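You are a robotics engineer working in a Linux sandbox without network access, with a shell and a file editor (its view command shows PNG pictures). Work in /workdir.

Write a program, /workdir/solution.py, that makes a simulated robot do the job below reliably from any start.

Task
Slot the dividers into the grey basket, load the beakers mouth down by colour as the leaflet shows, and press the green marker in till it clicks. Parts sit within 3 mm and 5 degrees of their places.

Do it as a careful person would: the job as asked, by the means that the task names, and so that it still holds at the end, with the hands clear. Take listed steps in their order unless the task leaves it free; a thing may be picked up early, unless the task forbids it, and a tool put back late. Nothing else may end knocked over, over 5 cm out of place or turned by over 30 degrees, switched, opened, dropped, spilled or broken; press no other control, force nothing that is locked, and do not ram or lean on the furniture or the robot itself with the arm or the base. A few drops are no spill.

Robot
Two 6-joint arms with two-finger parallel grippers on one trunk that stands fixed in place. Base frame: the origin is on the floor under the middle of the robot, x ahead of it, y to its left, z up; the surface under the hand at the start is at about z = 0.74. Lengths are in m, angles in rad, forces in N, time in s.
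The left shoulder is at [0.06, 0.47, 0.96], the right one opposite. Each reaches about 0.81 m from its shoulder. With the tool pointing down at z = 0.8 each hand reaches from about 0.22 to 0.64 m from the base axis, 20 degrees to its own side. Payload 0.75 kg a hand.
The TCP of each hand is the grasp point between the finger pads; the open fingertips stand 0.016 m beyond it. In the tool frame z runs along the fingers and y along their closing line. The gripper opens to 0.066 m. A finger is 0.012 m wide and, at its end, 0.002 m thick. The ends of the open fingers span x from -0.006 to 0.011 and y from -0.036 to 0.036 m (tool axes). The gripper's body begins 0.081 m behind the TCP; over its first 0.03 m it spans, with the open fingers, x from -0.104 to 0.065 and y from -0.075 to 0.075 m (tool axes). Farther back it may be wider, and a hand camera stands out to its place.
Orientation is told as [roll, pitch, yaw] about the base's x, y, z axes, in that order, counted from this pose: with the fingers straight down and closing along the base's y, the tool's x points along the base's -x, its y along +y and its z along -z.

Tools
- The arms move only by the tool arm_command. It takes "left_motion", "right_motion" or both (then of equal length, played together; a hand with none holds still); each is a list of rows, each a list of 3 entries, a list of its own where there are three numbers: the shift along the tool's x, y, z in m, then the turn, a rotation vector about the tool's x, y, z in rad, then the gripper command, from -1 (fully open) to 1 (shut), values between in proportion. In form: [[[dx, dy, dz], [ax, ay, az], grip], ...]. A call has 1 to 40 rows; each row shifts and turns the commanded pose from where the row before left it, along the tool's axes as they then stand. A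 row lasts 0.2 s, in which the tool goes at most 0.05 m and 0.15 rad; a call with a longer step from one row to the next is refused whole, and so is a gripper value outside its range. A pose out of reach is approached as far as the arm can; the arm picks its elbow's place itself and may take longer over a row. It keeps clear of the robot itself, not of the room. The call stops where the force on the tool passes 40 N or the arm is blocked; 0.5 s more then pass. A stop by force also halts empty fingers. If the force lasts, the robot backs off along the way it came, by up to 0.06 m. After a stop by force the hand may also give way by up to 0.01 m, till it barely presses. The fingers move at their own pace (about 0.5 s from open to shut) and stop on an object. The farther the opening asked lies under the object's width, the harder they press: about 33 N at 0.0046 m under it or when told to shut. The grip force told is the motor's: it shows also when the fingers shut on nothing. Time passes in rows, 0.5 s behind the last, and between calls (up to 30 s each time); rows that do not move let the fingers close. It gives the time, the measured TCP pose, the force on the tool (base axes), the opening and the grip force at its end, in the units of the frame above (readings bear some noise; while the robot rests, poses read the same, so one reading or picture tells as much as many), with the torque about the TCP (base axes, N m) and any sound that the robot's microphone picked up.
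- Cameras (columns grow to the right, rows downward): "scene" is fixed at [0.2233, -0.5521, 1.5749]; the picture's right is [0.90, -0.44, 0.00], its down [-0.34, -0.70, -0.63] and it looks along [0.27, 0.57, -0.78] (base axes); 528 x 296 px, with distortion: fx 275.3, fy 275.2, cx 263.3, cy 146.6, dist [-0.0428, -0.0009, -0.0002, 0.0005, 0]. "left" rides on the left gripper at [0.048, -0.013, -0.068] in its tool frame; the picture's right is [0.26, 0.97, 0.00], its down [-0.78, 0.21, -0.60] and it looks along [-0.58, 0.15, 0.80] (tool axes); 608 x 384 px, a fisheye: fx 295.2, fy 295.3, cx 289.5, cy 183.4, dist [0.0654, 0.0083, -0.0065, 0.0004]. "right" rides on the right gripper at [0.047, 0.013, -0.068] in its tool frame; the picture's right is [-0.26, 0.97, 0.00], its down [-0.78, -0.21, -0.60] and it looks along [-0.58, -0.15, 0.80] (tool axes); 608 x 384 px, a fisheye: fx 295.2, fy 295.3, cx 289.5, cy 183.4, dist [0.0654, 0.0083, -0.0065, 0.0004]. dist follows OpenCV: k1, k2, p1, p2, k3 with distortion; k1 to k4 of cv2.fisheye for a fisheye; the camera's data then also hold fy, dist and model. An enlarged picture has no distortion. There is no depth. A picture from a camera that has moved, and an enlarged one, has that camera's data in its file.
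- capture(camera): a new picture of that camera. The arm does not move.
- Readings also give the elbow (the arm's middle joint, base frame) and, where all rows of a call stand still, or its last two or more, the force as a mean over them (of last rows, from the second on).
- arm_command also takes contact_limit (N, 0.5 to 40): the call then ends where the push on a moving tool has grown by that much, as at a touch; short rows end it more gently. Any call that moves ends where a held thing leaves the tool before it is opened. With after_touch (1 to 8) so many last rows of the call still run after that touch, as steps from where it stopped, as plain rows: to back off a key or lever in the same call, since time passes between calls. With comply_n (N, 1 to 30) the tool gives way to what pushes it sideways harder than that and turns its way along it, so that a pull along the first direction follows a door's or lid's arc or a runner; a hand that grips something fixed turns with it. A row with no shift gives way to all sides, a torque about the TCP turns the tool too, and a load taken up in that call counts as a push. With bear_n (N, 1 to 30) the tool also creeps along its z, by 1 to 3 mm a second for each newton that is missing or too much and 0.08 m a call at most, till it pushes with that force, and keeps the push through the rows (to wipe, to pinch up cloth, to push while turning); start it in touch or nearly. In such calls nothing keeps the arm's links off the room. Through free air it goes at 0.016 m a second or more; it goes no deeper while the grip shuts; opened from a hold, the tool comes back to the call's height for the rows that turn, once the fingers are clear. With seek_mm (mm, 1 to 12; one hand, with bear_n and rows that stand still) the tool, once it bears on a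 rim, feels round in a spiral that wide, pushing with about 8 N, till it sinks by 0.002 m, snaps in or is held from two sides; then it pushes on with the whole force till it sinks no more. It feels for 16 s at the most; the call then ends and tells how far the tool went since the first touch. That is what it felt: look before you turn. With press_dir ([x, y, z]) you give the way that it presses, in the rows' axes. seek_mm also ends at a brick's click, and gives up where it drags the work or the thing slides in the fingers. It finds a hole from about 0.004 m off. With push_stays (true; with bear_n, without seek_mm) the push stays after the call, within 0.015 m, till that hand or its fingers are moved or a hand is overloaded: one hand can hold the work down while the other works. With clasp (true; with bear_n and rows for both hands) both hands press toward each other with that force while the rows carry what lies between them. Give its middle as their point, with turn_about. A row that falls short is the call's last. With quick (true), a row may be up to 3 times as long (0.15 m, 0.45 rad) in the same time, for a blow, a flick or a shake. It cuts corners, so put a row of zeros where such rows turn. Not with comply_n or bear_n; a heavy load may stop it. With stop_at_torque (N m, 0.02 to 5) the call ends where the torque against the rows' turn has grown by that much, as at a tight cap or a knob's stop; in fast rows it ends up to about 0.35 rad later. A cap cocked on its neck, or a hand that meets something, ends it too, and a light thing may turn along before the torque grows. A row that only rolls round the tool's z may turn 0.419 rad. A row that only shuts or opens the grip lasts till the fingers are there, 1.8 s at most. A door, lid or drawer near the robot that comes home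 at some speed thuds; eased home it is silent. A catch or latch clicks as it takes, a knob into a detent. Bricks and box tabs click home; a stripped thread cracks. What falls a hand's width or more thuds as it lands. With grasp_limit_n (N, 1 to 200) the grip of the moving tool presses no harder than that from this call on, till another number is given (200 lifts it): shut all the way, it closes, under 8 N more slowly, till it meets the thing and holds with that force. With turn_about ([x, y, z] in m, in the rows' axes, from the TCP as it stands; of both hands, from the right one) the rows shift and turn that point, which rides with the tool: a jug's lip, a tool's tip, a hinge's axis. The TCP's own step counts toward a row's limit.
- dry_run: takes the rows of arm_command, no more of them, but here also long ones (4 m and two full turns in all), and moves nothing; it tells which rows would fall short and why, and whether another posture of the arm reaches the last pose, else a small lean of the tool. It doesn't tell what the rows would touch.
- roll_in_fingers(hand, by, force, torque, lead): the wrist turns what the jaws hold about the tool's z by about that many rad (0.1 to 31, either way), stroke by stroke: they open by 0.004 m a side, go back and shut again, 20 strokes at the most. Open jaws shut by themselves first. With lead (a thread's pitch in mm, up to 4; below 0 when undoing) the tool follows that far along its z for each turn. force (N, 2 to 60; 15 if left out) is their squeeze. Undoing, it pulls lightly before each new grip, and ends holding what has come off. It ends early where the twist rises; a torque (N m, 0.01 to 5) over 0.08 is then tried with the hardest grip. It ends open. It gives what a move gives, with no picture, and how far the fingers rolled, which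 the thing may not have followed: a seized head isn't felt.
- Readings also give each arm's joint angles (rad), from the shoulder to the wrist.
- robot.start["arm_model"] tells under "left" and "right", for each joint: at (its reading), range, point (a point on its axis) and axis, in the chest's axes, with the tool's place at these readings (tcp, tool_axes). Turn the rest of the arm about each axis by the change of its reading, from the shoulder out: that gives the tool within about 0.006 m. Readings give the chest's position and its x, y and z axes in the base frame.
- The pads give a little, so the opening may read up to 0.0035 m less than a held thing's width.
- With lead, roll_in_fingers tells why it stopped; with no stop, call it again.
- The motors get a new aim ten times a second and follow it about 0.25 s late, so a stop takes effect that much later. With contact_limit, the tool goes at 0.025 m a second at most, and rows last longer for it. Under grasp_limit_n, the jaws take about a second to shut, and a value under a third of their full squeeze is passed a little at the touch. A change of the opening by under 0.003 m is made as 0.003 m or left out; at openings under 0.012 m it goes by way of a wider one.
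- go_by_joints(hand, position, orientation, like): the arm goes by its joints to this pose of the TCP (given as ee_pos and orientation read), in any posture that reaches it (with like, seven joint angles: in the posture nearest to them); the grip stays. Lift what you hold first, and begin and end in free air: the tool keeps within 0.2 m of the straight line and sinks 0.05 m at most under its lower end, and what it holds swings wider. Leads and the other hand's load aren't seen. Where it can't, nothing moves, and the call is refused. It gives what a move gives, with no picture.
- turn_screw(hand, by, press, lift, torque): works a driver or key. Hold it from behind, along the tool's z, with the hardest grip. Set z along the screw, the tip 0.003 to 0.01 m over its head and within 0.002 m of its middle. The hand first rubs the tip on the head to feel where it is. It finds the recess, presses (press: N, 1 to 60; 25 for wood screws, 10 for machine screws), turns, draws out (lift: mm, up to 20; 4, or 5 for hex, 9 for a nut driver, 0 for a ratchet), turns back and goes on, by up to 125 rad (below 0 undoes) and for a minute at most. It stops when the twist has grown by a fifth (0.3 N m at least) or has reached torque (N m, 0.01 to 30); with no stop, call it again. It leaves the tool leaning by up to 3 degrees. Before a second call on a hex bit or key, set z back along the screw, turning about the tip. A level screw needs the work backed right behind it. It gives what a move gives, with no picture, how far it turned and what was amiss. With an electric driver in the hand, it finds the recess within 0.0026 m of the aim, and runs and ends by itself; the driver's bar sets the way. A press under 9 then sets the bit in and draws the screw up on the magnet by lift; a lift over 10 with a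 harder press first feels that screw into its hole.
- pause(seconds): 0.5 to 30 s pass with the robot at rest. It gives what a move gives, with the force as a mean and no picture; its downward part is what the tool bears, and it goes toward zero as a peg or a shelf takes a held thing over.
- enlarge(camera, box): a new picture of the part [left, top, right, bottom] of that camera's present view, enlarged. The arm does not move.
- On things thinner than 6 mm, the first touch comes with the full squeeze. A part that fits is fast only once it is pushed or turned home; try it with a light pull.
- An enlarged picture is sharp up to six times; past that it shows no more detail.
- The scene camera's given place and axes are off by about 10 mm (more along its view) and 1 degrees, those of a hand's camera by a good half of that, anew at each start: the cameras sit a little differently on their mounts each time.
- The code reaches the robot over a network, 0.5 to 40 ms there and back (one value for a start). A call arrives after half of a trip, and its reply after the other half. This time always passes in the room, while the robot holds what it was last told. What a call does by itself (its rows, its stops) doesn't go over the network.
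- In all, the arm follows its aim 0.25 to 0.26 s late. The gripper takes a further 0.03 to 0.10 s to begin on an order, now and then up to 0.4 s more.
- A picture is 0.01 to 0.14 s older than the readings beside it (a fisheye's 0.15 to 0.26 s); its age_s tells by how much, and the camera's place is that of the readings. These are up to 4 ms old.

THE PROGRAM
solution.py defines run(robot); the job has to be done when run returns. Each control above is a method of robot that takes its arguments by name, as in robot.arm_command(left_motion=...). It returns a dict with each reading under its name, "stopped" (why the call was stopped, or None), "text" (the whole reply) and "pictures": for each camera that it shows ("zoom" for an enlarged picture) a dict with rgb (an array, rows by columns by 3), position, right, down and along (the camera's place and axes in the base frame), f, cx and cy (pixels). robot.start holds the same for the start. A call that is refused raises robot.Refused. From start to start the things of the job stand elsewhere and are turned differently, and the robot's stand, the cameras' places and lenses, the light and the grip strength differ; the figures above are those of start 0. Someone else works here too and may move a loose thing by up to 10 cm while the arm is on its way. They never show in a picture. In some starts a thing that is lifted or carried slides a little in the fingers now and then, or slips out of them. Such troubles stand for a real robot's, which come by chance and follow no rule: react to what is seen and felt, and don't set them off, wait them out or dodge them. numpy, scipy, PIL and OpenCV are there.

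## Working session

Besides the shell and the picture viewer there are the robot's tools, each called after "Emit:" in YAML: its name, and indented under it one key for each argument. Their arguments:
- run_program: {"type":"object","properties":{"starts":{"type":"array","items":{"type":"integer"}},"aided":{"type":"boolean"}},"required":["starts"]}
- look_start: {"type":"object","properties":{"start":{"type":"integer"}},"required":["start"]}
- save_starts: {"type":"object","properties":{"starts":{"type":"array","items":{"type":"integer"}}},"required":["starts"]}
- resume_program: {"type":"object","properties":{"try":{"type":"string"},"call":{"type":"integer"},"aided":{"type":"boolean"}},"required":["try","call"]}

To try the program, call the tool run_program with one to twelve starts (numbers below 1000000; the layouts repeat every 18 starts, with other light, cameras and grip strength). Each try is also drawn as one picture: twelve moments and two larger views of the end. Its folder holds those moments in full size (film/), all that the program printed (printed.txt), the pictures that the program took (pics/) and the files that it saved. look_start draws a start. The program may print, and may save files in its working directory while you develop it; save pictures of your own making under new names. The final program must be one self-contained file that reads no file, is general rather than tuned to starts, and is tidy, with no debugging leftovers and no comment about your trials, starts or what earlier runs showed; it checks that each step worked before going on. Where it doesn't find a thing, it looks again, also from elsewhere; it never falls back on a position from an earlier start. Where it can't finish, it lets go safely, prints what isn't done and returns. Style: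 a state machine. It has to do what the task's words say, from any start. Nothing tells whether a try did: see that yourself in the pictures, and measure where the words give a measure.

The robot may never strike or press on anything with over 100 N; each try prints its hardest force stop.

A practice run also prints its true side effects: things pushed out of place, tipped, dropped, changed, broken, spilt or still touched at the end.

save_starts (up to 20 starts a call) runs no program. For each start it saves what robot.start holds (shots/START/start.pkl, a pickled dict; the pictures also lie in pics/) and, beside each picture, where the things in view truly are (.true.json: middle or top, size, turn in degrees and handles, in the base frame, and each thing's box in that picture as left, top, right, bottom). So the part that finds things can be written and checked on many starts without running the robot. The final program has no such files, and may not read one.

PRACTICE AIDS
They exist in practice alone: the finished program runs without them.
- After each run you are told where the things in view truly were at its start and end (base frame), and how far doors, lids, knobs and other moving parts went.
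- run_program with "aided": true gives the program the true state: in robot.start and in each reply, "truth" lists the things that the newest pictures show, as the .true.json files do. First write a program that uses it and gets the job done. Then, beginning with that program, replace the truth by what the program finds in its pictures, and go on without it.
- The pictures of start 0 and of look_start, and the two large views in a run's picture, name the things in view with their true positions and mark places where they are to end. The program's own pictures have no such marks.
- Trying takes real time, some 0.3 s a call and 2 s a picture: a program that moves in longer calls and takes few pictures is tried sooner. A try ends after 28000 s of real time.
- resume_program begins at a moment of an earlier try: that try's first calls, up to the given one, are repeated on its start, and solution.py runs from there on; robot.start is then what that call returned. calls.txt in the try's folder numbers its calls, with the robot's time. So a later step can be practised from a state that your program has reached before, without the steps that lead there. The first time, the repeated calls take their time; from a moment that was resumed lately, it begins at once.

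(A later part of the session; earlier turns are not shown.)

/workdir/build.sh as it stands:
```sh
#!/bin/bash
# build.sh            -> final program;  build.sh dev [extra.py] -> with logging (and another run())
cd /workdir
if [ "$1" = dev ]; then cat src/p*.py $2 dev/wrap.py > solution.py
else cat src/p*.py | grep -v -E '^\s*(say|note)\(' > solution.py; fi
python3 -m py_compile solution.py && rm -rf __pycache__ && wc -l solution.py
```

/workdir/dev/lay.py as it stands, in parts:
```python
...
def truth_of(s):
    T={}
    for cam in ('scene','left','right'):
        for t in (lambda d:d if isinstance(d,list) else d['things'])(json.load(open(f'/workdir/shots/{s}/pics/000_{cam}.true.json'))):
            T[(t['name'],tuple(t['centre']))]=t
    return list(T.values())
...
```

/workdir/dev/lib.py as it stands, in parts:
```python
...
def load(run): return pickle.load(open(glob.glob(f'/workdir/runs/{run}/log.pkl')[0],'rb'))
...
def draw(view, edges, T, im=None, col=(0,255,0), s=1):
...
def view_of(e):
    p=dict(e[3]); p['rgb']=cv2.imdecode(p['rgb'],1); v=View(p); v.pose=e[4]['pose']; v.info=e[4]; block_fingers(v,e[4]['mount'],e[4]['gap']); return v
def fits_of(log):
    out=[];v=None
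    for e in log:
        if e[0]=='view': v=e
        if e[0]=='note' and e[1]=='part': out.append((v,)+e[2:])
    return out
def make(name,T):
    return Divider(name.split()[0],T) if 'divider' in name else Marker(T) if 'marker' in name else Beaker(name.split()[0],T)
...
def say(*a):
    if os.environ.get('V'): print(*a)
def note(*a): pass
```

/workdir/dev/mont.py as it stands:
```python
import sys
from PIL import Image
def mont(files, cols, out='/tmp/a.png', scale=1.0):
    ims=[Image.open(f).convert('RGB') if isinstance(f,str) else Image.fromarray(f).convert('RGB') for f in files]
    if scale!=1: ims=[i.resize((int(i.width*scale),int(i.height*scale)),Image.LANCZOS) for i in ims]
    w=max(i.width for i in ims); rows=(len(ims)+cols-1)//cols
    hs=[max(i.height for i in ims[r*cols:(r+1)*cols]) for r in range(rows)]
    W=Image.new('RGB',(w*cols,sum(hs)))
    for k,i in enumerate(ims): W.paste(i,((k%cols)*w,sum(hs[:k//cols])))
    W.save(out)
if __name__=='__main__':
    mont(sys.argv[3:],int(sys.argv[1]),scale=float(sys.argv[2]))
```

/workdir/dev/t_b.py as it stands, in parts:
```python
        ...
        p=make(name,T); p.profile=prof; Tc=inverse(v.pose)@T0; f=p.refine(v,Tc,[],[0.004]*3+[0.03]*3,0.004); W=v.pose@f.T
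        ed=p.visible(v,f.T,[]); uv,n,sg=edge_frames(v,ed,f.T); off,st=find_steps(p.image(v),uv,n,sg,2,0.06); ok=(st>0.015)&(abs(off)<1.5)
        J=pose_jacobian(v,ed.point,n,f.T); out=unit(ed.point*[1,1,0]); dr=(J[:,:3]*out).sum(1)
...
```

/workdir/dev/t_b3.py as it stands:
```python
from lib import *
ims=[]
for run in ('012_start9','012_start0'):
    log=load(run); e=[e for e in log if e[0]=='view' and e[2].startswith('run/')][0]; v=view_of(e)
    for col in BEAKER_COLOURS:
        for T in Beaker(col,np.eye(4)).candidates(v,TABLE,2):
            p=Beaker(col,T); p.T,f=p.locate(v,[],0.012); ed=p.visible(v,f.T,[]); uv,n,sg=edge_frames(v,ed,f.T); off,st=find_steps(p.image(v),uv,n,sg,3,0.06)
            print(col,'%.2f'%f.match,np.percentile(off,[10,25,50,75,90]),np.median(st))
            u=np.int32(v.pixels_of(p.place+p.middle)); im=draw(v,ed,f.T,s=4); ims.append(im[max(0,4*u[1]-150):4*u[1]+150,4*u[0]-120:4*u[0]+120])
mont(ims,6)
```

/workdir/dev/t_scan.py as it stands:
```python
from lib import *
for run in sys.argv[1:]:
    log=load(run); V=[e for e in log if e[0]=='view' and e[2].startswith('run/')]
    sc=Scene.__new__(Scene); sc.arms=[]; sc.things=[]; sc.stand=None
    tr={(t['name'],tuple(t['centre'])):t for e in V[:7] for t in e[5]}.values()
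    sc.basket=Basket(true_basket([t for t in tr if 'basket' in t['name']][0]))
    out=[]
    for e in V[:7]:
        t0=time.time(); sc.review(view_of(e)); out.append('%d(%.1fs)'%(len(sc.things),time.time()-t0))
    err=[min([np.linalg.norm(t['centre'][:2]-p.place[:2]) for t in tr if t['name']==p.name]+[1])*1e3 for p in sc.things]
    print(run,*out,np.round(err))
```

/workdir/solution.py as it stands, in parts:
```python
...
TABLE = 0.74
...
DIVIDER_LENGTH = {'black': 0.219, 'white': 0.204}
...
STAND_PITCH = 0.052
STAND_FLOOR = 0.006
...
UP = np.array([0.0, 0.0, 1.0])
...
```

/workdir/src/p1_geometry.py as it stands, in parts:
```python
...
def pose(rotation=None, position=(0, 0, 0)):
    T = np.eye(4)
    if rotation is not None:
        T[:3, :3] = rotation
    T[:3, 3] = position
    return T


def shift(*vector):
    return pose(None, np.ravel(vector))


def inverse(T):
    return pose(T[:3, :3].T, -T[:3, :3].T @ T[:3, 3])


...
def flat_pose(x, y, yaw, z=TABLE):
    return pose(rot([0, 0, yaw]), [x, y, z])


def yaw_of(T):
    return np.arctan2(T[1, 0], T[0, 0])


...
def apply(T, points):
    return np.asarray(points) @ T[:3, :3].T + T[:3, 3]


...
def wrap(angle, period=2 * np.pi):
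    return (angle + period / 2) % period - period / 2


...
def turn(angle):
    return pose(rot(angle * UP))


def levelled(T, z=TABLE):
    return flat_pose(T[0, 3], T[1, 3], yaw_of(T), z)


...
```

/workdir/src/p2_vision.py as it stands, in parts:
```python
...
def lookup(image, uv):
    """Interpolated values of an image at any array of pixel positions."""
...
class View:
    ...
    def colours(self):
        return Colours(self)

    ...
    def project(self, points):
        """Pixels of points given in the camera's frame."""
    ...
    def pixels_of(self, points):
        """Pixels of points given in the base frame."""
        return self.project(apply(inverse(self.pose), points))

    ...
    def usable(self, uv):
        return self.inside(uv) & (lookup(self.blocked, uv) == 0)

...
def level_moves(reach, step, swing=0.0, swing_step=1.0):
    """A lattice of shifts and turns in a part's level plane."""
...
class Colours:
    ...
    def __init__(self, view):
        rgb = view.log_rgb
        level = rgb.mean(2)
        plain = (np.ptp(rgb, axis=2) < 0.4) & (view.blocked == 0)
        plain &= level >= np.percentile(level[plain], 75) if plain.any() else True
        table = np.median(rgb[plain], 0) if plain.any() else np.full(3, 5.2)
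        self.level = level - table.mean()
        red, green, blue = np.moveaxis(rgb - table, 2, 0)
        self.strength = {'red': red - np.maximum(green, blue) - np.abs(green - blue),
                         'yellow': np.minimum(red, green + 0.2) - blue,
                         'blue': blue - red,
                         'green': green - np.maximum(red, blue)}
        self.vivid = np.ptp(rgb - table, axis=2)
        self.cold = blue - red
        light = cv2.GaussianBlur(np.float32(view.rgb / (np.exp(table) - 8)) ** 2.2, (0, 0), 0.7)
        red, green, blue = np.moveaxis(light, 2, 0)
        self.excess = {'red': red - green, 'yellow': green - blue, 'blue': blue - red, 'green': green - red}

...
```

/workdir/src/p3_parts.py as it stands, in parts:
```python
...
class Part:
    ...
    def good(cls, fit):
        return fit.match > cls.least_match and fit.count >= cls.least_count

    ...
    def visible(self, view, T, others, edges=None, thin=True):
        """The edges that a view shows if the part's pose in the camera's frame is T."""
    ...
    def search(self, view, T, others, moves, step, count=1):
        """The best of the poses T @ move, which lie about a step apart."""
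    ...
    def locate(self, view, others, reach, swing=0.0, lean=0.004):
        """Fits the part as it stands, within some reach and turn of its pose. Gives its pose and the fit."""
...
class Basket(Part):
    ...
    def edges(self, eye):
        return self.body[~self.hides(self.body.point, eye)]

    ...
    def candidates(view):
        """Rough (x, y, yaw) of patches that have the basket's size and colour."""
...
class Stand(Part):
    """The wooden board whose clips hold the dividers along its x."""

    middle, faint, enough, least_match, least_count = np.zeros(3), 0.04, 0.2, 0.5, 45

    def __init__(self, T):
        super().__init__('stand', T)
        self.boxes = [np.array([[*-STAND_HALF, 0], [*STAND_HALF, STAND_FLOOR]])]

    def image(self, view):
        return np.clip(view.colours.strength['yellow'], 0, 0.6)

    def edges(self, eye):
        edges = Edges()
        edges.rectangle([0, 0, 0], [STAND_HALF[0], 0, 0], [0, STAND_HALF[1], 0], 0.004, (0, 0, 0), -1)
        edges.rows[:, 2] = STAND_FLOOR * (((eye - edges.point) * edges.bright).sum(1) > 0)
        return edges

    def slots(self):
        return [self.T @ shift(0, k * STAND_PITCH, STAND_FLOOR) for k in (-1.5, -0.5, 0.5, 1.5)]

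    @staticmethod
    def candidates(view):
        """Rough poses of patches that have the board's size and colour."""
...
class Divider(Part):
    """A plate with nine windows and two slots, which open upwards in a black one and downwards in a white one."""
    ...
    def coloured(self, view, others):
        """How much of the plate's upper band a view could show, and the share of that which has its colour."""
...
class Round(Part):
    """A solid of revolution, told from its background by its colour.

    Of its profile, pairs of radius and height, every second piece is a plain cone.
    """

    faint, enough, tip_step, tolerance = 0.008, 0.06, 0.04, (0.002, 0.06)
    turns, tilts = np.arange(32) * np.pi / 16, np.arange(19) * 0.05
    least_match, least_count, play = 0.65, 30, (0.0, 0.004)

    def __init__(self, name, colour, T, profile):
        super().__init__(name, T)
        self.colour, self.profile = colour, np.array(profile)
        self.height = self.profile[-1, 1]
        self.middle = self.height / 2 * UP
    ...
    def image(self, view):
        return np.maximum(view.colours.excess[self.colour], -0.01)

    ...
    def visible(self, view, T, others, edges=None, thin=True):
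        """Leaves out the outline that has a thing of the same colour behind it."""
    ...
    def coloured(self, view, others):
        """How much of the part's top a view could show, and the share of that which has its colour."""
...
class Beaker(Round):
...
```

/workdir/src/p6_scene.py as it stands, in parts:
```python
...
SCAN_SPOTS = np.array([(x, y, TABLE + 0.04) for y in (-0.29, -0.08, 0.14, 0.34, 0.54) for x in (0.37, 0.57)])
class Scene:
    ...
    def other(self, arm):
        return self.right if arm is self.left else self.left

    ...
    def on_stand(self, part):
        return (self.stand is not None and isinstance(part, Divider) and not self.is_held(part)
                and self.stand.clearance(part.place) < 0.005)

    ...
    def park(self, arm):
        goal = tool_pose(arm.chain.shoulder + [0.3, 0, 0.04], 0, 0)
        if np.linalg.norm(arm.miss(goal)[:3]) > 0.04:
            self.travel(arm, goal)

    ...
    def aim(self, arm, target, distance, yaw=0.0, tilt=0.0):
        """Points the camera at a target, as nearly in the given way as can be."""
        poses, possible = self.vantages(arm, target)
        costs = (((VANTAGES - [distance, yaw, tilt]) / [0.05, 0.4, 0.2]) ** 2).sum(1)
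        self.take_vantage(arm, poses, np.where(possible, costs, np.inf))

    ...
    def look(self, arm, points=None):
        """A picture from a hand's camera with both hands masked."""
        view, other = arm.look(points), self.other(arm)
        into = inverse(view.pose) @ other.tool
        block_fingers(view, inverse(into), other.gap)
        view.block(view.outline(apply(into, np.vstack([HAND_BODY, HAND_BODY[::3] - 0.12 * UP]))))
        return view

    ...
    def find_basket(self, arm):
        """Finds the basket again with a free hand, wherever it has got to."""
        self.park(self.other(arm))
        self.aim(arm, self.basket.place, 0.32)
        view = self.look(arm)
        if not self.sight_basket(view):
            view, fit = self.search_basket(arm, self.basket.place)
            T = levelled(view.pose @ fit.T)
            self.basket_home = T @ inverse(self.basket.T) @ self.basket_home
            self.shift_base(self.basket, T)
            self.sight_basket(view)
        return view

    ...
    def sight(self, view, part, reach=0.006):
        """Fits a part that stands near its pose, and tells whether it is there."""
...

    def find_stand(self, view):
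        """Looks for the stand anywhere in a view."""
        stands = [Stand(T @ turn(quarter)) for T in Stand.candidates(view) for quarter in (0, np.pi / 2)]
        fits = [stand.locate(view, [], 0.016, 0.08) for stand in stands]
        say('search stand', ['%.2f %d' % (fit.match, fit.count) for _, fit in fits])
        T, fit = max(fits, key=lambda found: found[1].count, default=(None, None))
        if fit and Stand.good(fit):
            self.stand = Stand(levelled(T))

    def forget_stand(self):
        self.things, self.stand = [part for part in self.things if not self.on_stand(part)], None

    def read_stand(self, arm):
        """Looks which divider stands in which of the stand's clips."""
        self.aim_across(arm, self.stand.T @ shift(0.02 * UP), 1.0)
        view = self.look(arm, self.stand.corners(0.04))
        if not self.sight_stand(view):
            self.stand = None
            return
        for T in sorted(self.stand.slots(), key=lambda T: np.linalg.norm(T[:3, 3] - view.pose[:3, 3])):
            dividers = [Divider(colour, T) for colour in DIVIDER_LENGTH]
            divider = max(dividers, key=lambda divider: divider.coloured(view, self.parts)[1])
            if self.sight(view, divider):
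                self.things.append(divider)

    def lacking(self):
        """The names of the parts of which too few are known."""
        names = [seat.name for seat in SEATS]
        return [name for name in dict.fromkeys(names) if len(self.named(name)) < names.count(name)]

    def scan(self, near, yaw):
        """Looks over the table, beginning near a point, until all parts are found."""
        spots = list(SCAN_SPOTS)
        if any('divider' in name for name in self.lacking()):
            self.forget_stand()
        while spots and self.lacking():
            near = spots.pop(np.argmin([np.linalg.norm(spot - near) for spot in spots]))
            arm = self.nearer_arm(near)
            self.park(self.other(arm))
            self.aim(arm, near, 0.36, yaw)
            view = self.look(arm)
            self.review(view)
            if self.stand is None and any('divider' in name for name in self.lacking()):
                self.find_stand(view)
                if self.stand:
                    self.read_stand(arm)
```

```bash
cd /workdir; sed -i 's/\*\* 2.2, (0, 0), 0.7)/** 1.5, (0, 0), 0.7)/' src/p2_vision.py; sed -i 's/tolerance = 0.008, 0.06,/tolerance = 0.013, 0.1,/; s/excess\[self.colour\], -0.01)/excess[self.colour], -0.02)/' src/p3_parts.py
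sed -i 's/sg,3,0.06)/sg,3,0.1)/' dev/t_b3.py; sed -i 's/sg,2,0.06); ok=(st>0.015)/sg,2,0.1); ok=(st>0.025)/' dev/t_b.py; python3 dev/t_b3.py | cut -c1-50; python3 dev/t_b.py | head -9; python3 dev/t_scan.py 012_start0 012_start4 012_start9 012_start10 012_start15 012_start17
```

```text
blue 0.99 [-0.18 -0.12 -0.    0.16  0.24] 0.175623
blue 1.00 [-0.25 -0.1  -0.02  0.08  0.21] 0.172636
yellow 1.00 [-0.05  0.02  0.11  0.26  0.4 ] 0.1892
yellow 1.00 [-0.08 -0.02  0.06  0.15  0.29] 0.2144
red 1.00 [-0.15 -0.06  0.02  0.11  0.22] 0.2015842
red 1.00 [-0.14 -0.07  0.05  0.26  0.39] 0.1577089
blue 0.96 [-0.16 -0.06  0.03  0.2   0.47] 0.147756
blue 0.94 [-0.36 -0.13  0.03  0.26  0.59] 0.129792
yellow 0.96 [-0.08  0.02  0.1   0.26  0.51] 0.1891
yellow 0.99 [-0.05  0.06  0.17  0.31  0.55] 0.1702
red 1.00 [-0.03  0.02  0.09  0.16  0.24] 0.1482062
red 1.00 [-0.11 -0.04  0.05  0.14  0.22] 0.1944592
[28.45 25.6  23.8  22.65 21.6 ] [ 0.96  0.11  1.65  0.32 -0.13] [0.06 0.03 0.76 0.34 0.77]
[28.42 25.48 23.66 22.5  21.58] [ 0.97  0.11  2.03  0.51 -0.02] [0.06 0.03 0.67 0.32 0.75]
[28.39 25.42 23.59 22.44 21.54] [0.97 0.12 2.14 0.59 0.02] [0.06 0.03 0.66 0.32 0.75]
[28.37 25.39 23.55 22.42 21.52] [0.97 0.11 2.23 0.63 0.08] [0.06 0.03 0.66 0.33 0.76]
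yellow beaker 0.44 69 [ 2.54  2.11  1.22  0.28 -0.06 -0.  ]
green marker 1.00 124 [-0.32  2.86 -0.37  0.03  0.24 -0.  ]
green marker 0.99 74 [ 0.3   0.16  0.81 -0.09 -0.2  -0.  ]
green marker 0.60 75 [-0.21 -1.65 -0.4   0.86  0.4  -0.  ]
green marker 0.99 73 [ 1.13 -0.39  0.2   0.09 -0.01  0.  ]
012_start0 9(1.0s) 9(0.6s) 10(0.6s) 10(0.5s) 10(0.5s) 10(0.6s) 10(0.5s) [3. 3. 3. 3. 3. 3. 3. 1. 4. 6.]
012_start4 8(0.9s) 8(0.5s) 8(0.6s) 9(0.6s) [6. 7. 7. 7. 6. 7. 7. 7. 7.]
012_start9 8(1.0s) 8(0.6s) 8(0.5s) 10(0.6s) [1. 1. 1. 0. 1. 1. 0. 1. 1. 1.]
012_start10 7(0.9s) 9(0.7s) 10(0.6s) 10(0.6s) [4. 5. 4. 5. 5. 5. 6. 6. 6. 4.]
012_start15 8(1.0s) 9(0.7s) 10(0.6s) 10(0.6s) 10(0.5s) 10(0.6s) 10(0.6s) [2. 1. 3. 2. 2. 3. 3. 3. 2. 5.]
012_start17 9(1.1s) 9(0.6s) 9(0.6s) 9(0.5s) [2. 2. 1. 2. 3. 3. 3. 3. 3.]
```

```bash
cd /workdir; ./build.sh dev
```

```text
2316 solution.py
```

Emit:
run_program:
  starts: [0]
  aided: true

```text
start 0: the program ran to its end; ended at 1853 s after 1263 calls; force stops 0; side effects: none; picture: runs/013_start0/film.png
truly, at the start (base frame, m): grey beaker basket middle [0.461, 0.056, 0.766], turned -72.0 degrees; long black divider middle [0.462, 0.365, 0.768], turned -78.0 degrees; short white divider middle [0.512, 0.376, 0.768], turned 102.0 degrees; long black divider middle [0.563, 0.387, 0.768], turned -78.0 degrees; short white divider middle [0.614, 0.398, 0.768], turned 102.0 degrees; blue beaker middle [0.329, -0.161, 0.784], turned 108.0 degrees; blue beaker middle [0.449, -0.258, 0.784], turned 92.0 degrees; blue beaker middle [0.608, -0.335, 0.784], turned 83.0 degrees; yellow beaker middle [0.31, -0.247, 0.784], turned 84.0 degrees; yellow beaker middle [0.465, -0.341, 0.784], turned 103.0 degrees; yellow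 beaker middle [0.584, -0.146, 0.784], turned 106.0 degrees; red beaker middle [0.322, -0.337, 0.784], turned 83.0 degrees; red beaker middle [0.418, -0.144, 0.784], turned 76.0 degrees; red beaker middle [0.576, -0.234, 0.784], turned 90.0 degrees; green marker middle [0.349, 0.337, 0.756], turned -118.0 degrees; marker block middle [0.349, 0.337, 0.747], turned -118.0 degrees
truly, at the end (base frame, m): grey beaker basket middle [0.444, 0.067, 0.766], turned -72.0 degrees; long black divider middle [0.462, 0.365, 0.768], turned -78.0 degrees; short white divider middle [0.512, 0.376, 0.768], turned 102.0 degrees; long black divider middle [0.563, 0.387, 0.768], turned -78.0 degrees; short white divider middle [0.614, 0.398, 0.768], turned 102.0 degrees; blue beaker middle [0.329, -0.161, 0.784], turned 108.0 degrees; blue beaker middle [0.449, -0.258, 0.784], turned 92.0 degrees; blue beaker middle [0.608, -0.335, 0.784], turned 83.0 degrees; yellow beaker middle [0.31, -0.247, 0.784], turned 84.0 degrees; yellow beaker middle [0.465, -0.341, 0.784], turned 103.0 degrees; yellow beaker middle [0.584, -0.146, 0.784], turned 106.0 degrees; red beaker middle [0.322, -0.337, 0.784], turned 83.0 degrees; red beaker middle [0.418, -0.144, 0.784], turned 76.0 degrees; red beaker middle [0.576, -0.234, 0.784], turned 90.0 degrees; green marker middle [0.349, 0.337, 0.756], turned -118.0 degrees; marker block middle [0.349, 0.337, 0.747], turned -118.0 degrees
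not done: a black divider is not in its place
not done: a black divider is not in its place
not done: a white divider is not in its place
not done: a white divider is not in its place
not done: a blue beaker is not in its place
not done: a blue beaker is not in its place
not done: a blue beaker is not in its place
not done: a yellow beaker is not in its place
not done: a yellow beaker is not in its place
not done: a yellow beaker is not in its place
not done: a red beaker is not in its place
not done: a red beaker is not in its place
not done: a red beaker is not in its place
not done: a green marker is not in its place
```

```bash
cd /workdir; sed -n '1,400p' runs/013_start0/say.txt | grep -v -E 'calibrate (left|right)|found |sight (red|blue|yellow)' | cut -c1-150 | head -80
```

```text
   0.0 CALIBRATE
  13.2 mount left [0.97 0.97]
  27.8 mount right [0.97 0.86 0.95]
  34.0 search basket ['0.44 367', '0.92 1015', '0.23 261', '0.25 283']
 123.0 SCAN
 125.9 search stand ['0.16 29', '0.12 23', '0.12 22', '0.09 16']
 131.1 search stand []
 134.8   sight green marker 0.73 91 [1.   0.96] [ 0.06  0.57 -0.28 -0.2   0.13  0.  ] True
 134.8 search stand ['0.08 15', '0.07 12', '0.24 44', '0.21 38']
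 139.4 search stand ['0.48 74', '0.45 67', '0.13 24', '0.14 22']
 148.7 search stand ['0.61 113', '0.35 65', '0.08 15', '0.08 14']
 155.2   stand 0.49 65 [ 2.7   3.45 -1.24 -0.07 -0.22  0.02]
 159.7 search stand ['0.74 67', '0.56 54', '0.35 41', '0.22 25']
 165.4   stand 0.59 81 [ 0.39  1.16 -0.95  0.07  0.26 -3.36]
 165.4   sight white divider 0.56 225 [1.   0.29] [-5.37 -2.4   0.2  41.28  0.75  5.93] False
 165.4   sight white divider 0.51 164 [1.   0.29] [  4.8    3.9    0.   -32.53  -0.15   3.53] False
 165.4   sight black divider 0.39 148 [0.9  0.71] [ -5.11  -7.49  -0.01 -10.45  -0.07   2.55] False
 165.4   sight white divider 0.41 123 [0.9 1. ] [ -1.89  -0.6    0.33 124.7    0.94   3.21] False
 181.1 CHOOSE
 181.1 SCAN
 188.4 search stand ['0.49 91', '0.53 97', '0.13 24', '0.18 34']
 196.2   stand 0.35 65 [-3.05  7.43  0.47  0.   -4.05 -2.99]
 203.3 gone blue beaker [ 329.39 -159.69  739.51]
 203.3 search stand ['0.73 56', '0.86 61', '0.24 23', '0.22 22']
 210.3   stand 0.36 67 [-5.25  2.2   0.04 -0.39 -2.43  7.76]
 215.1 search stand ['0.49 91', '0.66 122', '0.22 40', '0.23 42']
 221.9   stand 0.43 80 [-2.13  4.23  0.49 -2.19 -0.56 -0.09]
 226.5 search stand ['0.54 99', '0.56 98', '0.32 59', '0.28 51']
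 232.0   stand 0.38 70 [ -5.67   1.79   0.04  -0.13   0.21 -13.99]
 241.9 search stand ['0.10 18', '0.04 7', '0.62 75', '0.48 58']
 248.8   stand 0.47 63 [ 1.49  3.14 -1.05 -0.37 -0.47 -3.9 ]
 253.8 search stand ['0.59 101', '0.37 68', '0.61 87', '0.39 63']
 260.3   stand 0.49 67 [ 0.2   2.37 -1.16 -0.35  0.01 -1.32]
 264.5 search stand ['0.60 103', '0.43 75', '0.58 107', '0.15 28']
 270.5   stand 0.39 51 [ 0.36  6.   -1.28 -0.48 -0.11  0.77]
 274.9 search stand ['0.52 96', '0.42 62', '0.30 55', '0.28 48']
 280.7   stand 0.49 66 [ 1.3   2.42 -1.11 -0.22  0.01 -2.59]
 286.1 search stand ['0.37 43', '0.61 62', '0.31 41', '0.16 19']
 295.8   stand 0.28 40 [-2.43  0.3  -0.05 -0.52 -0.15  1.65]
 304.5 search stand ['0.22 13', '0.10 6']
 304.5 CHOOSE
 304.5 SCAN
 311.7 search stand []
 315.6 search stand []
 319.4 search stand ['0.79 49', '0.40 27', '0.35 26', '0.34 27']
 325.2   stand 0.34 63 [-0.92 -2.81  0.34  0.7  -2.46  0.85]
 329.6 search stand ['0.13 24', '0.07 13', '0.05 10', '0.09 17']
 341.1 search stand ['0.11 20', '0.14 25', '0.04 7', '0.05 10']
 345.9 search stand ['0.09 13', '0.10 13', '0.11 13', '0.06 9']
 350.4 search stand ['0.66 80', '0.60 70', '0.06 8', '0.04 5']
 357.2   stand 0.61 83 [-0.79  0.62 -1.13  0.13 -0.68 -0.91]
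 357.2   sight white divider 0.28 113 [1.   0.29] [-6.33 -2.72  0.01 18.03  0.08  3.69] False
 357.2   sight white divider 0.51 163 [1.   0.29] [  3.67   4.11   0.02 -13.64   0.29   1.75] False
 357.2   sight black divider 0.41 135 [0.89 0.77] [ -4.56  -7.06   0.13 -45.07  -0.53   2.46] False
 357.2   sight white divider 0.34 139 [0.94 0.84] [ -5.    -0.88   0.19 -32.48  -0.18   3.08] False
 371.3 CHOOSE
 371.3 SCAN
 380.4 gone yellow beaker [ 312.32 -245.05  739.3 ]
 380.4 search stand ['0.60 86', '0.35 50', '0.27 49', '0.24 44']
 387.7   stand 0.33 61 [-2.87 -3.99  0.11  0.37 -0.76 -7.37]
 393.5 gone yellow beaker [ 467.81 -340.83  739.54]
 393.5 search stand ['0.42 77', '0.58 106', '0.33 61', '0.23 43']
 401.7   stand 0.42 77 [-3.67  6.09  0.17 -3.36  0.27  4.75]
 407.1 search stand ['0.49 90', '0.67 124', '0.22 40', '0.23 42']
 413.9   stand 0.38 70 [-1.06  2.68 -0.19 -0.62  1.81 -6.65]
 419.5 search stand ['0.33 31', '0.31 31', '0.15 22', '0.07 11']
 431.3 search stand ['0.48 76', '0.40 57', '0.33 48', '0.30 42']
 435.7 search stand ['0.62 103', '0.36 67', '0.43 80', '0.33 61']
 442.3   stand 0.47 64 [-0.31  2.44 -1.05 -0.36 -0.05 -5.09]
 447.7 search stand ['0.84 155', '0.39 66', '0.13 24', '0.08 12']
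 454.7   stand 0.49 66 [ 0.18  1.36 -1.24  0.19  0.43 -3.43]
 460.2 search stand ['0.62 89', '0.44 67', '0.23 37', '0.27 42']
 466.8   stand 0.47 64 [ 1.39  2.1  -1.05 -0.74 -0.82 -0.25]
 473.9 search stand []
 477.6 search stand ['0.64 47', '0.84 54', '0.07 6', '0.07 6']
 488.5   stand 0.26 36 [-0.81 -0.37  0.03  0.23  0.06  0.13]
 488.5 CHOOSE
 488.5 move left basket from [473.09  62.03 740.  ] to [452.77  70.45 740.  ]  tilt 0.00
 488.5 PICK
 497.7   basket left 0.84 653 [ 0.85 -0.6   0.39 -2.38 -3.15 -1.15]
```

```bash
cd /workdir; cat > dev/t_s2.py <<'E'
from lib import *
log=load('013_start0'); V=[e for e in log if e[0]=='view']
ims=[]
for t in (148.7,155.2,165.4,196.2,447.7,357.2):
    e=min(V,key=lambda e:abs(e[4]['clock']-t)); v=view_of(e); tr=[x for x in e[5] if 'stand' in x['name']][0]
    st=Stand(flat_pose(tr['centre'][0]+0.003,tr['centre'][1],np.radians(-78))); st.T,f=st.locate(v,[],0.012,0.04); print(tr,'%.2f'%f.match)
    im=draw(v,st.visible(v,f.T,[]),f.T,col=(255,0,0)); 
    for u in v.project(apply(f.T,st.visible(v,f.T,[]).point)): cv2.circle(im,tuple(np.int32(u+.5).tolist()),1,(255,0,0),-1)
    ims.append(im)
mont(ims,3)
E
python3 dev/t_s2.py | head -3
```

```text
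Traceback (most recent call last):
  File "/workdir/dev/t_s2.py", line 5, in <module>
    e=min(V,key=lambda e:abs(e[4]['clock']-t)); v=view_of(e); tr=[x for x in e[5] if 'stand' in x['name']][0]
                                                                 ~~~~~~~~~~~~~~~~~~~~~~~~~~~~~~~~~~~~~~~~~^^^
IndexError: list index out of range
```

View /tmp/a.png

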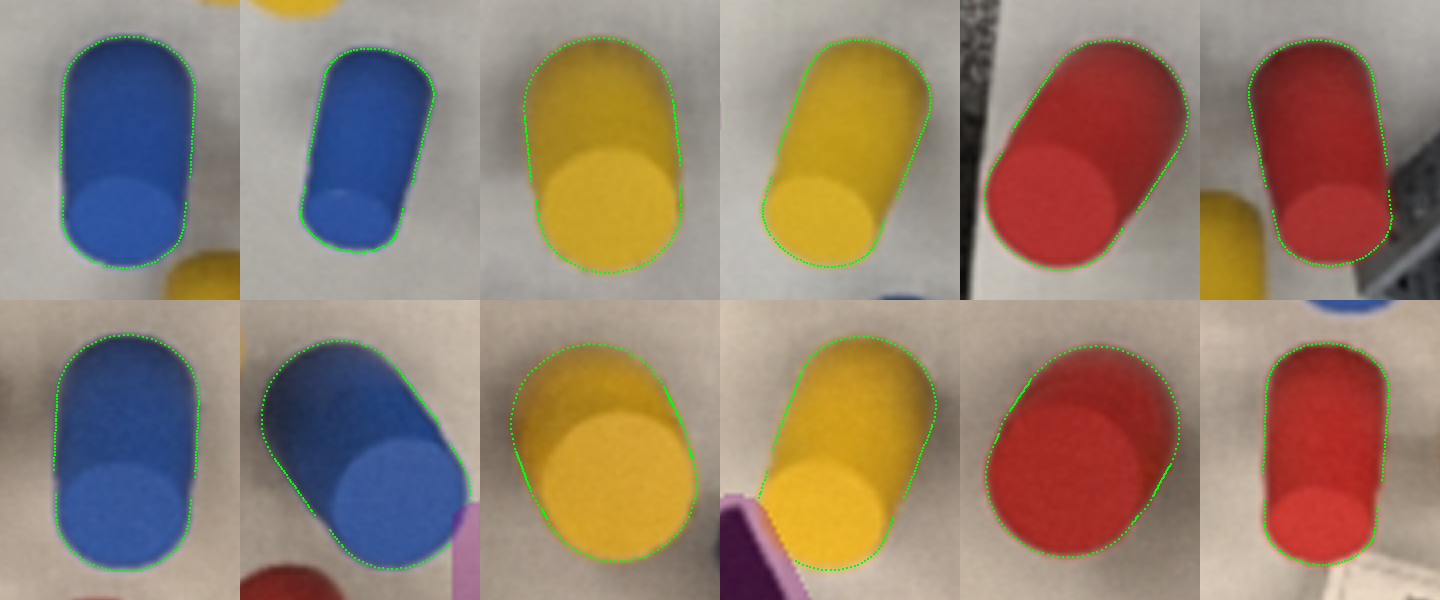

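```bash
cd /workdir; sed -i "s/tr=\[x for x in e\[5\] if 'stand' in x\['name'\]\]\[0\]/tr={'centre':[0.538,0.3815]}; print([x for x in e[5] if 'stand' in x['name']])/" dev/t_s2.py; python3 dev/t_s2.py | head -12 | cut -c1-200
```

```text
[]
{'centre': [0.538, 0.3815]} 0.61
[{'name': 'divider stand', 'centre': [0.538, 0.381, 0.75], 'size': [0.17, 0.2, 0.02], 'yaw': -78.0, 'tilt': 0, 'foot_top_z': [0.74, 0.76]}]
{'centre': [0.538, 0.3815]} 0.49
[]
{'centre': [0.538, 0.3815]} 0.59
[]
{'centre': [0.538, 0.3815]} 0.38
[{'name': 'divider stand', 'centre': [0.538, 0.381, 0.75], 'size': [0.17, 0.2, 0.02], 'yaw': -78.0, 'tilt': 0, 'foot_top_z': [0.74, 0.76]}]
{'centre': [0.538, 0.3815]} 0.84
[]
{'centre': [0.538, 0.3815]} 0.60
```

View /tmp/a.png

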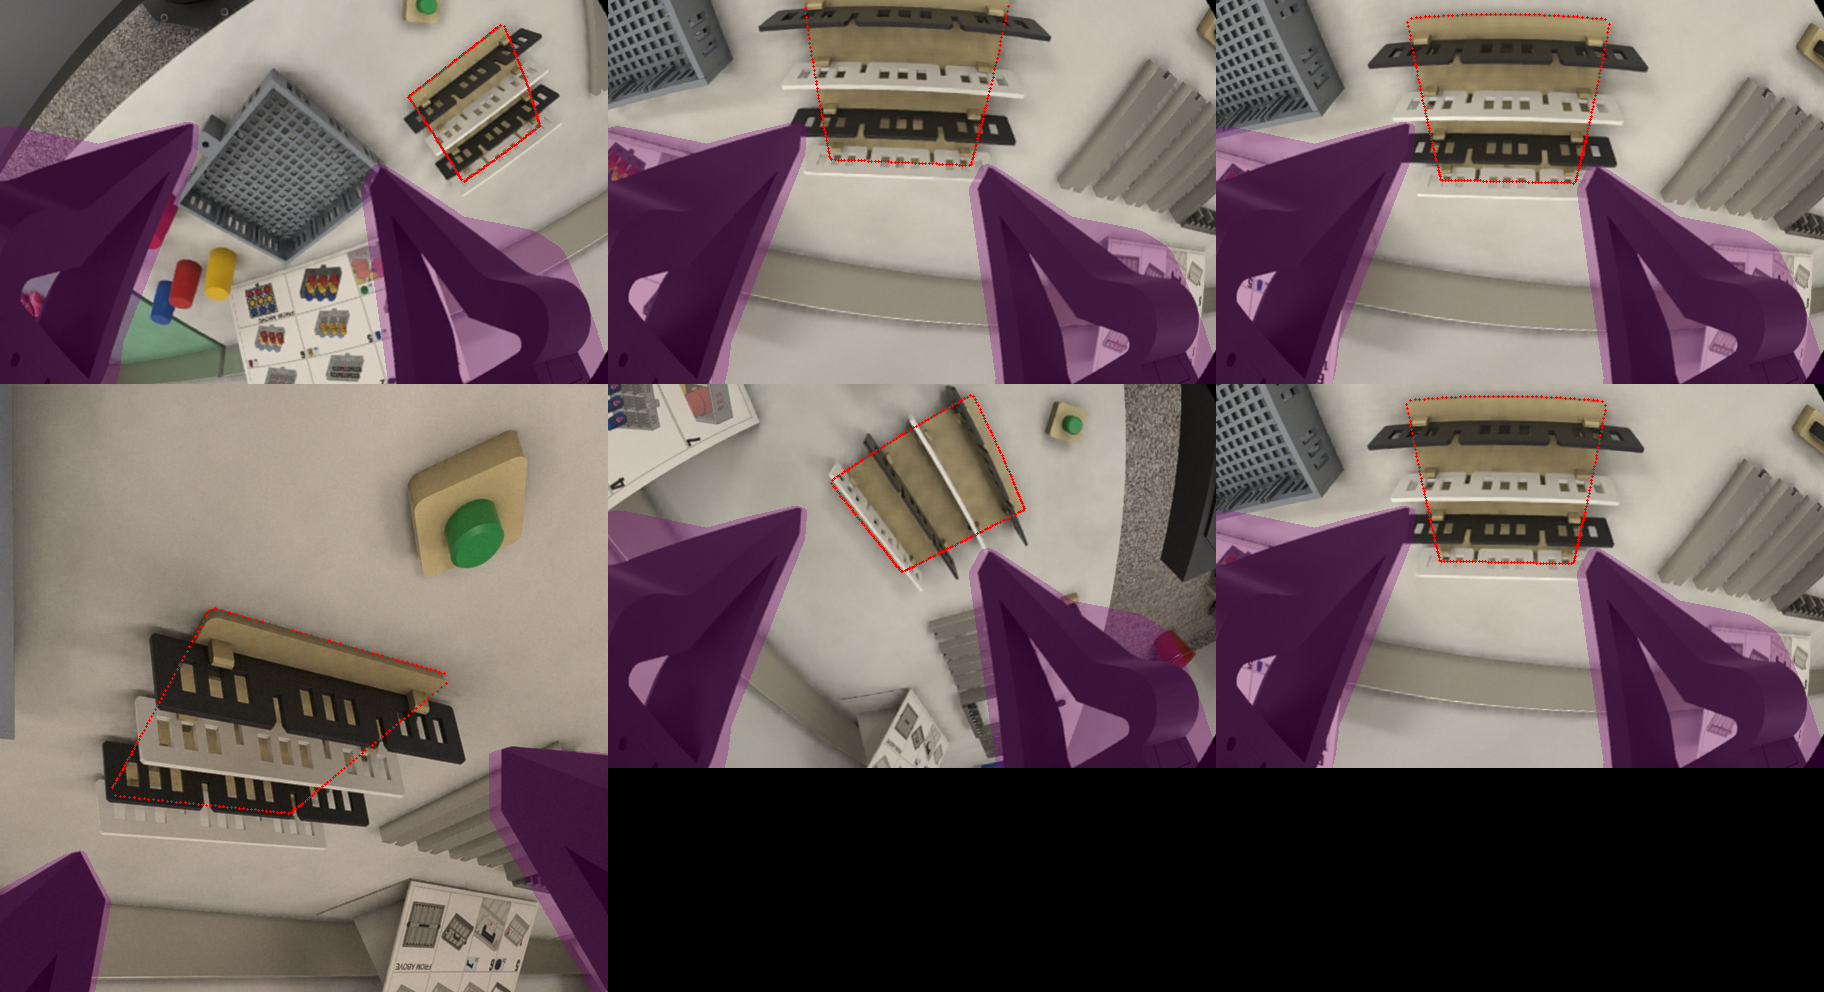

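```bash
cd /workdir; cat > dev/t_s3.py <<'E'
from lib import *
log=load('013_start0'); V=[e for e in log if e[0]=='view']
for f in fits_of(log):
    if 'divider' in f[1] and f[0][4]['clock']<200: print(f[1],f[2][:3,3],np.degrees(yaw_of(f[2])))
e=min(V,key=lambda e:abs(e[4]['clock']-165.4)); v=view_of(e)
st=Stand(flat_pose(0.541,0.3815,np.radians(-78))); st.T,f=st.locate(v,[],0.012,0.04); print(st.place)
for T in st.slots(): print(T[:3,3],[Divider(c,T).coloured(v,[st]) for c in DIVIDER_LENGTH])
E
python3 dev/t_s3.py
```

```text
white divider [0.44 0.36 0.75] 101.8525799615487
white divider [0.49 0.37 0.75] 101.8525799615487
black divider [0.54 0.38 0.75] 101.8525799615487
white divider [0.59 0.39 0.75] 101.8525799615487
[0.54 0.38 0.74]
[0.46 0.37 0.74] [(1.0, np.float64(0.9811320754716981)), (1.0, np.float64(0.0))]
[0.51 0.38 0.74] [(1.0, np.float64(0.0)), (1.0, np.float64(1.0))]
[0.56 0.39 0.74] [(0.9528301886792453, np.float64(0.9504950495049505)), (0.9897959183673469, np.float64(0.0))]
[0.61 0.4  0.74] [(0.8679245283018868, np.float64(0.0)), (0.8979591836734694, np.float64(1.0))]
```

```bash
cd /workdir; python3 - <<'E'
def sub(f, a, b, n=1):
    s=open(f).read(); assert s.count(a)>=1, (f,a); open(f,'w').write(s.replace(a,b,n))
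f='src/p3_parts.py'
sub(f,"middle, faint, enough, least_match, least_count = np.zeros(3), 0.04, 0.2, 0.5, 45","middle, faint, enough, least_match, least_count = np.zeros(3), 0.012, 0.05, 0.7, 45")
sub(f,"return np.clip(view.colours.strength['yellow'], 0, 0.6)","return np.maximum(view.colours.excess['yellow'], 0)")
sub(f,'''    def slots(self):
        return [self.T @ shift(0, k * STAND_PITCH, STAND_FLOOR) for k in (-1.5, -0.5, 0.5, 1.5)]
''','''    def stock(self, view):
        """The dividers that the clips seem to hold, going by their colour."""
        slots, found = [self.T @ shift(0, k * STAND_PITCH, STAND_FLOOR) for k in (-1.5, -0.5, 0.5, 1.5)], []
        for T in sorted(slots, key=lambda T: np.linalg.norm(T[:3, 3] - view.pose[:3, 3])):
            for divider in (Divider(colour, T) for colour in DIVIDER_LENGTH):
                seen, share = divider.coloured(view, found)
                if seen > 0.3 and share > 0.75:
                    found.append(divider)
        return found

    @classmethod
    def find(cls, view):
        """The stand that fits a view best together with its dividers, or None."""
        best, highest = None, 0
        for rough, quarter in itertools.product(cls.candidates(view), (0, np.pi / 2)):
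            stand = cls(rough @ turn(quarter))
            for start in stand.search(view, inverse(view.pose) @ stand.T, [], level_moves(0.03, 0.003, 0.09, 0.03), 0.003, 3):
                stand = cls(levelled(view.pose @ start))
                stand.T = stand.locate(view, [], 0.002)[0]
                stock = stand.stock(view)
                T, fit = stand.locate(view, stock, 0.002)
                merit = fit.match * np.sqrt(fit.count) * (2 + sum(divider.colour == 'black' for divider in stock))
                note('stand', T, fit, stock, merit)
                if cls.good(fit) and merit > highest:
                    best, highest = cls(levelled(T)), merit
        return best
''')
E
cat > dev/t_s3.py <<'E'
import lib
from lib import *
from lay import truth_of
N=[]
lib.note=lambda *a:N.append(a)
for run,sel in (('013_start0',lambda e:123<e[4]['clock']<490 and e[1]=='left'),('012_start0',lambda e:e[2].startswith('run/') and e[1]=='left' and e[4]['clock']<130),('012_start15',lambda e:e[2].startswith('run/') and e[1]=='left' and e[4]['clock']<145)):
  log=load(run); V=[e for e in log if e[0]=='view' and sel(e)][::2 if '013' in run else 1]
  tr=[t for t in truth_of(int(run.split('start')[1])) if ' divider' in t['name']]; c=np.mean([t['centre'] for t in tr],0)[:2]; yaw=np.radians(tr[0]['yaw'])
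  for e in V:
    v=view_of(e); N.clear(); t0=time.time(); st=Stand.find(v); ok=lambda T:np.linalg.norm(T[:2,3]-c)<0.008 and abs(wrap(yaw_of(T)-yaw,np.pi))<0.05
    f=lambda L:max([(round(n[4]),round(n[2].match,2),n[2].count,''.join(d.colour[0] for d in n[3])) for n in L],default=None)
    out=''
    if st and ok(st.T):
        stock=st.stock(v); out=['%.2f'%d.locate(v,stock,0.003,0.012,0.04)[1].match for d in stock]
    print('%.0f'%e[4]['clock'],st and ok(st.T),'true',f([n for n in N if ok(n[1])]),'false',f([n for n in N if not ok(n[1])]),*out)
E
python3 dev/t_s3.py | sed 's/np.float64//g'
```

```text
149 True true (31, (0.97), 64, 'bwbw') false (17, (0.63), 43, 'bwbw') 0.75 0.86 0.78 0.72
160 None true (8, (0.67), 36, 'w') false (11, (0.7), 58, 'w')
170 True true (29, (0.97), 58, 'bwbw') false (15, (0.78), 93, '') 0.80 0.78 0.96
177 True true (18, (0.74), 70, 'bw') false (11, (0.68), 63, 'w') 0.68 0.72
242 True true (18, (0.71), 73, 'b') false (12, (0.57), 51, 'b') 0.81
254 True true (25, (0.76), 68, 'bwbw') false (14, (0.6), 58, 'wbw') 0.90 0.90 0.77 0.77
264 False true (19, (0.65), 94, 'wbw') false (17, (0.81), 106, 'w')
275 True true (33, (0.99), 71, 'bwbw') false (6, (0.4), 58, '') 0.70 0.89 0.77 0.74
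286 None true (22, (0.9), 37, 'bwbw') false (12, (0.7), 31, 'wbww')
304 None true None false (4, (0.42), 20, '')
346 None true None false (1, (0.11), 12, 'w')
357 True true (33, (0.95), 74, 'bwbw') false (10, (0.69), 54, 'w') 0.83 0.88 0.65 0.78
368 True true (24, (0.89), 47, 'bwbw') false (16, (0.74), 51, 'wbww') 0.84 0.89 0.79 0.73
431 True true (23, (0.87), 45, 'bwbw') false (13, (0.62), 29, 'bwbw') 0.77 0.71 0.77 0.76
442 False true (22, (0.9), 37, 'bwbw') false (18, (0.78), 58, 'wbww')
455 False true (23, (0.93), 38, 'bwbw') false (17, (0.76), 55, 'wbww')
467 False true (23, (0.95), 38, 'bwbw') false (17, (0.76), 56, 'wbww')
478 None true (22, (0.83), 43, 'bb') false (10, (0.78), 42, 'w')
121 True true (39, (0.97), 101, 'bwbw') false (13, (0.72), 84, 'ww') 0.96 0.82 0.77 0.91
124 True true (30, (0.95), 61, 'bwbw') false (6, (0.39), 60, '') 0.85 0.83 0.85 0.77
127 True true (38, (0.98), 92, 'bwbw') false (15, (0.63), 37, 'wbwb') 0.54 0.96 0.67 0.84
136 True true (34, (0.96), 78, 'bwbw') false (18, (0.8), 59, 'wbww') 0.83 0.68 0.59 0.81
139 True true (18, (0.74), 64, 'bw') false (6, (0.42), 55, '') 0.70 0.64
142 True true (36, (0.99), 84, 'bwbw') false (9, (0.37), 38, 'wbwb') 0.69 0.72 0.58 0.72
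```

```bash
cd /workdir; python3 - <<'E'
def sub(f, a, b, n=1):
    s=open(f).read(); assert s.count(a)>=1, (f,a); open(f,'w').write(s.replace(a,b,n))
f='src/p3_parts.py'
sub(f,"0.012, 0.05, 0.7, 45","0.012, 0.05, 0.7, 30")
sub(f,'''    def find(cls, view):
        """The stand that fits a view best together with its dividers, or None."""
        best, highest = None, 0
''','''    def find(cls, view):
        """The stand that fits a view best together with its dividers, and the share of its edges that match."""
        best, highest = (None, 0.0), 12
''')
sub(f,'''                note('stand', T, fit, stock, merit)
                if cls.good(fit) and merit > highest:
                    best, highest = cls(levelled(T)), merit
''','''                if merit > highest:
                    best, highest = (cls(levelled(T)), fit.match), merit
''')
f='src/p6_scene.py'
s=open(f).read(); i=s.index('    def find_stand('); j=s.index('    def lacking(')
s=s[:i]+'''    def forget_stand(self):
        self.things, self.stand = [part for part in self.things if not self.on_stand(part)], None

    def read_stand(self, arm, near):
        """Looks at the stand from above, and at which divider is in which of its clips."""
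        for yaw in (0, 0.8, -0.8):
            self.aim(arm, near, 0.33, yaw, -0.2)
            view = self.look(arm)
            stand, match = Stand.find(view)
            say('read stand %.2f' % match)
            if match > 0.84:
                self.forget_stand()
                self.stand, stock = stand, stand.stock(view)
                self.things += stock
                self.things = [part for part in self.things if part not in stock or self.sight(view, part, 0.003)]
            if not stand or not self.lacks_dividers():
                return
            near = stand.place

    def lacks_dividers(self):
        return any('divider' in name for name in self.lacking())

'''+s[j:]
s=s.replace('''        if any('divider' in name for name in self.lacking()):
            self.forget_stand()
''','')
s=s.replace('''            if self.stand is None and any('divider' in name for name in self.lacking()):
                self.find_stand(view)
                if self.stand:
                    self.read_stand(arm)
''','''            if self.lacks_dividers() and not stand_read:
                stand, match = Stand.find(view)
                say('stand %.2f' % match)
                if match > 0.6:
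                    self.read_stand(self.left, stand.place)
                    stand_read = self.stand is not None
''').replace("        spots = list(SCAN_SPOTS)\n","        spots, stand_read = list(SCAN_SPOTS), False\n")
s=s.replace("""        for yaw in (0, 0.8, -0.8):
            self.aim(arm, near, 0.33""","""        self.park(self.other(arm))
        for yaw in (0, 0.8, -0.8):
            self.aim(arm, near, 0.33""")
open(f,'w').write(s)
E
cat > dev/t_g.py <<'E'
from lib import *
log=load('013_start0'); V=[e for e in log if e[0]=='view']; ims=[]
for t,p in ((203.3,(329.39,-159.69)),(380.4,(312.3,-245)),(393.5,(467.8,-340.8))):
    e=min(V,key=lambda e:abs(e[4]['clock']-t)); v=view_of(e); b=Beaker('red',flat_pose(p[0]/1e3,p[1]/1e3,0)); T=inverse(v.pose)@b.T
    ims.append(draw(v,b.edges(inverse(T)[:3,3]),T))
mont(ims,3)
E
python3 dev/t_g.py
```

```text
(no output)
```

View /tmp/a.png

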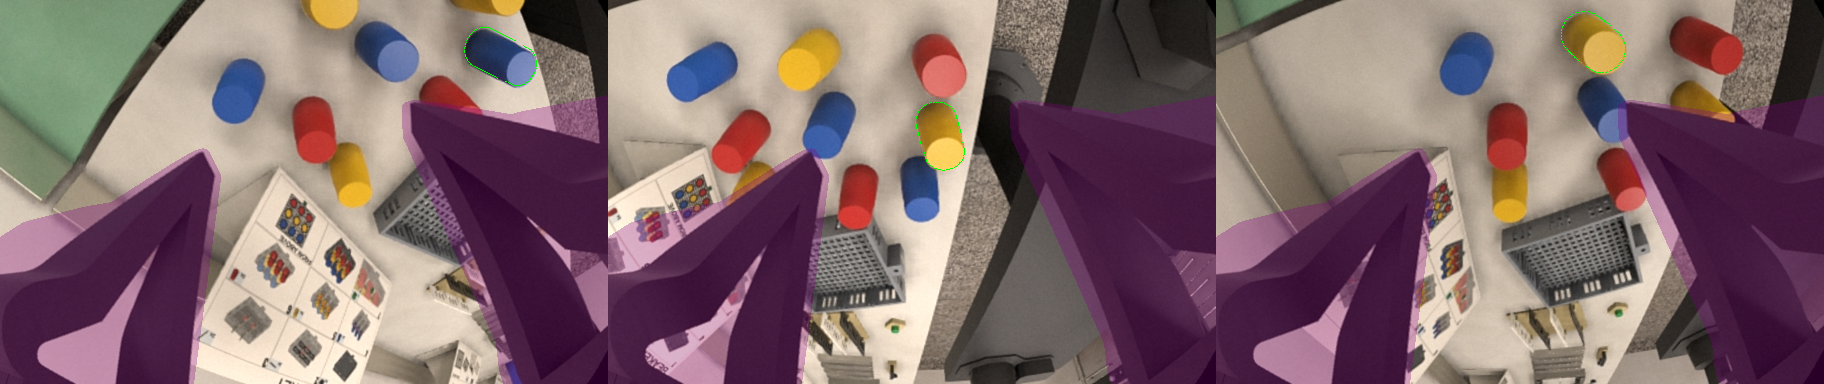

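```bash
cd /workdir; cat > dev/t_g.py <<'E'
from lib import *
import collections
R=collections.defaultdict(list)
for run in ('013_start0','012_start4','012_start9','012_start10','012_start15','012_start17'):
  log=load(run); V=[e for e in log if e[0]=='view' and e[4]['clock']>60]
  for e in V[::(4 if '013' in run else 1)]:
    v=view_of(e); parts=[make(t['name'],flat_pose(*t['centre'][:2],0,TABLE+0.014*('marker' in t['name']))) for t in e[5] if t['name'].endswith('beaker')]
    for p in parts:
        q=p.place+0.088*UP; uv=v.pixels_of(q[None])
        if v.usable(uv)[0] and np.linalg.norm(q-v.pose[:3,3])<0.45 and p.coloured(v,parts)[0]==1: R[p.colour].append([lookup(v.colours.strength[p.colour],uv)[0],lookup(v.colours.excess[p.colour],uv)[0]])
    for t in e[5]:
        if t['name']=='marker block' and e[4]['clock']<130 or 'stand' in t['name']:
            uv=v.pixels_of(apply(flat_pose(*t['centre'][:2],np.radians(t['yaw']),0.75),[[0.017,0,0]]))
            if v.usable(uv)[0]: R['wood'].append([lookup(v.colours.strength['yellow'],uv)[0],lookup(v.colours.excess['yellow'],uv)[0]])
        if t['name']=='green marker' and e[4]['clock']<130:
            uv=v.pixels_of(np.array([t['centre']])+0.01*UP)
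            if v.usable(uv)[0]: R['green'].append([lookup(v.colours.strength['green'],uv)[0],lookup(v.colours.excess['green'],uv)[0]])
for k,r in R.items():
    r=np.array(r); print(k,len(r),np.percentile(r[:,0],[0,2,10,50,90,100]),np.percentile(r[:,1],[0,2,10,50,90,100]), r[r[:,0].argsort()[:4]].ravel())
E
python3 dev/t_g.py
```

```text
blue 60 [0.   0.41 1.03 1.12 1.16 1.25] [0.   0.5  0.6  0.68 0.73 0.81] [0.   0.   0.31 0.58 0.85 0.66 0.92 0.6 ]
red 80 [-1.82  0.6   0.96  1.05  1.09  1.13] [-0.15  0.56  0.59  0.67  0.77  0.82] [-1.82 -0.15  0.51  0.61  0.66  0.56  0.76  0.7 ]
green 19 [-0.01 -0.    0.17  0.48  0.52  0.54] [-0.01 -0.01  0.15  0.43  0.51  0.55] [-0.01 -0.01 -0.    0.    0.22  0.18  0.35  0.38]
wood 34 [-0.   -0.    0.2   0.3   0.31  0.34] [-0.    0.    0.03  0.14  0.21  0.23] [-0.    0.    0.   -0.    0.16  0.03  0.19  0.11]
yellow 65 [0.   0.28 1.22 1.38 1.46 1.57] [0.01 0.21 0.56 0.67 0.75 0.84] [0.   0.01 0.12 0.11 0.71 0.48 0.75 0.67]
```

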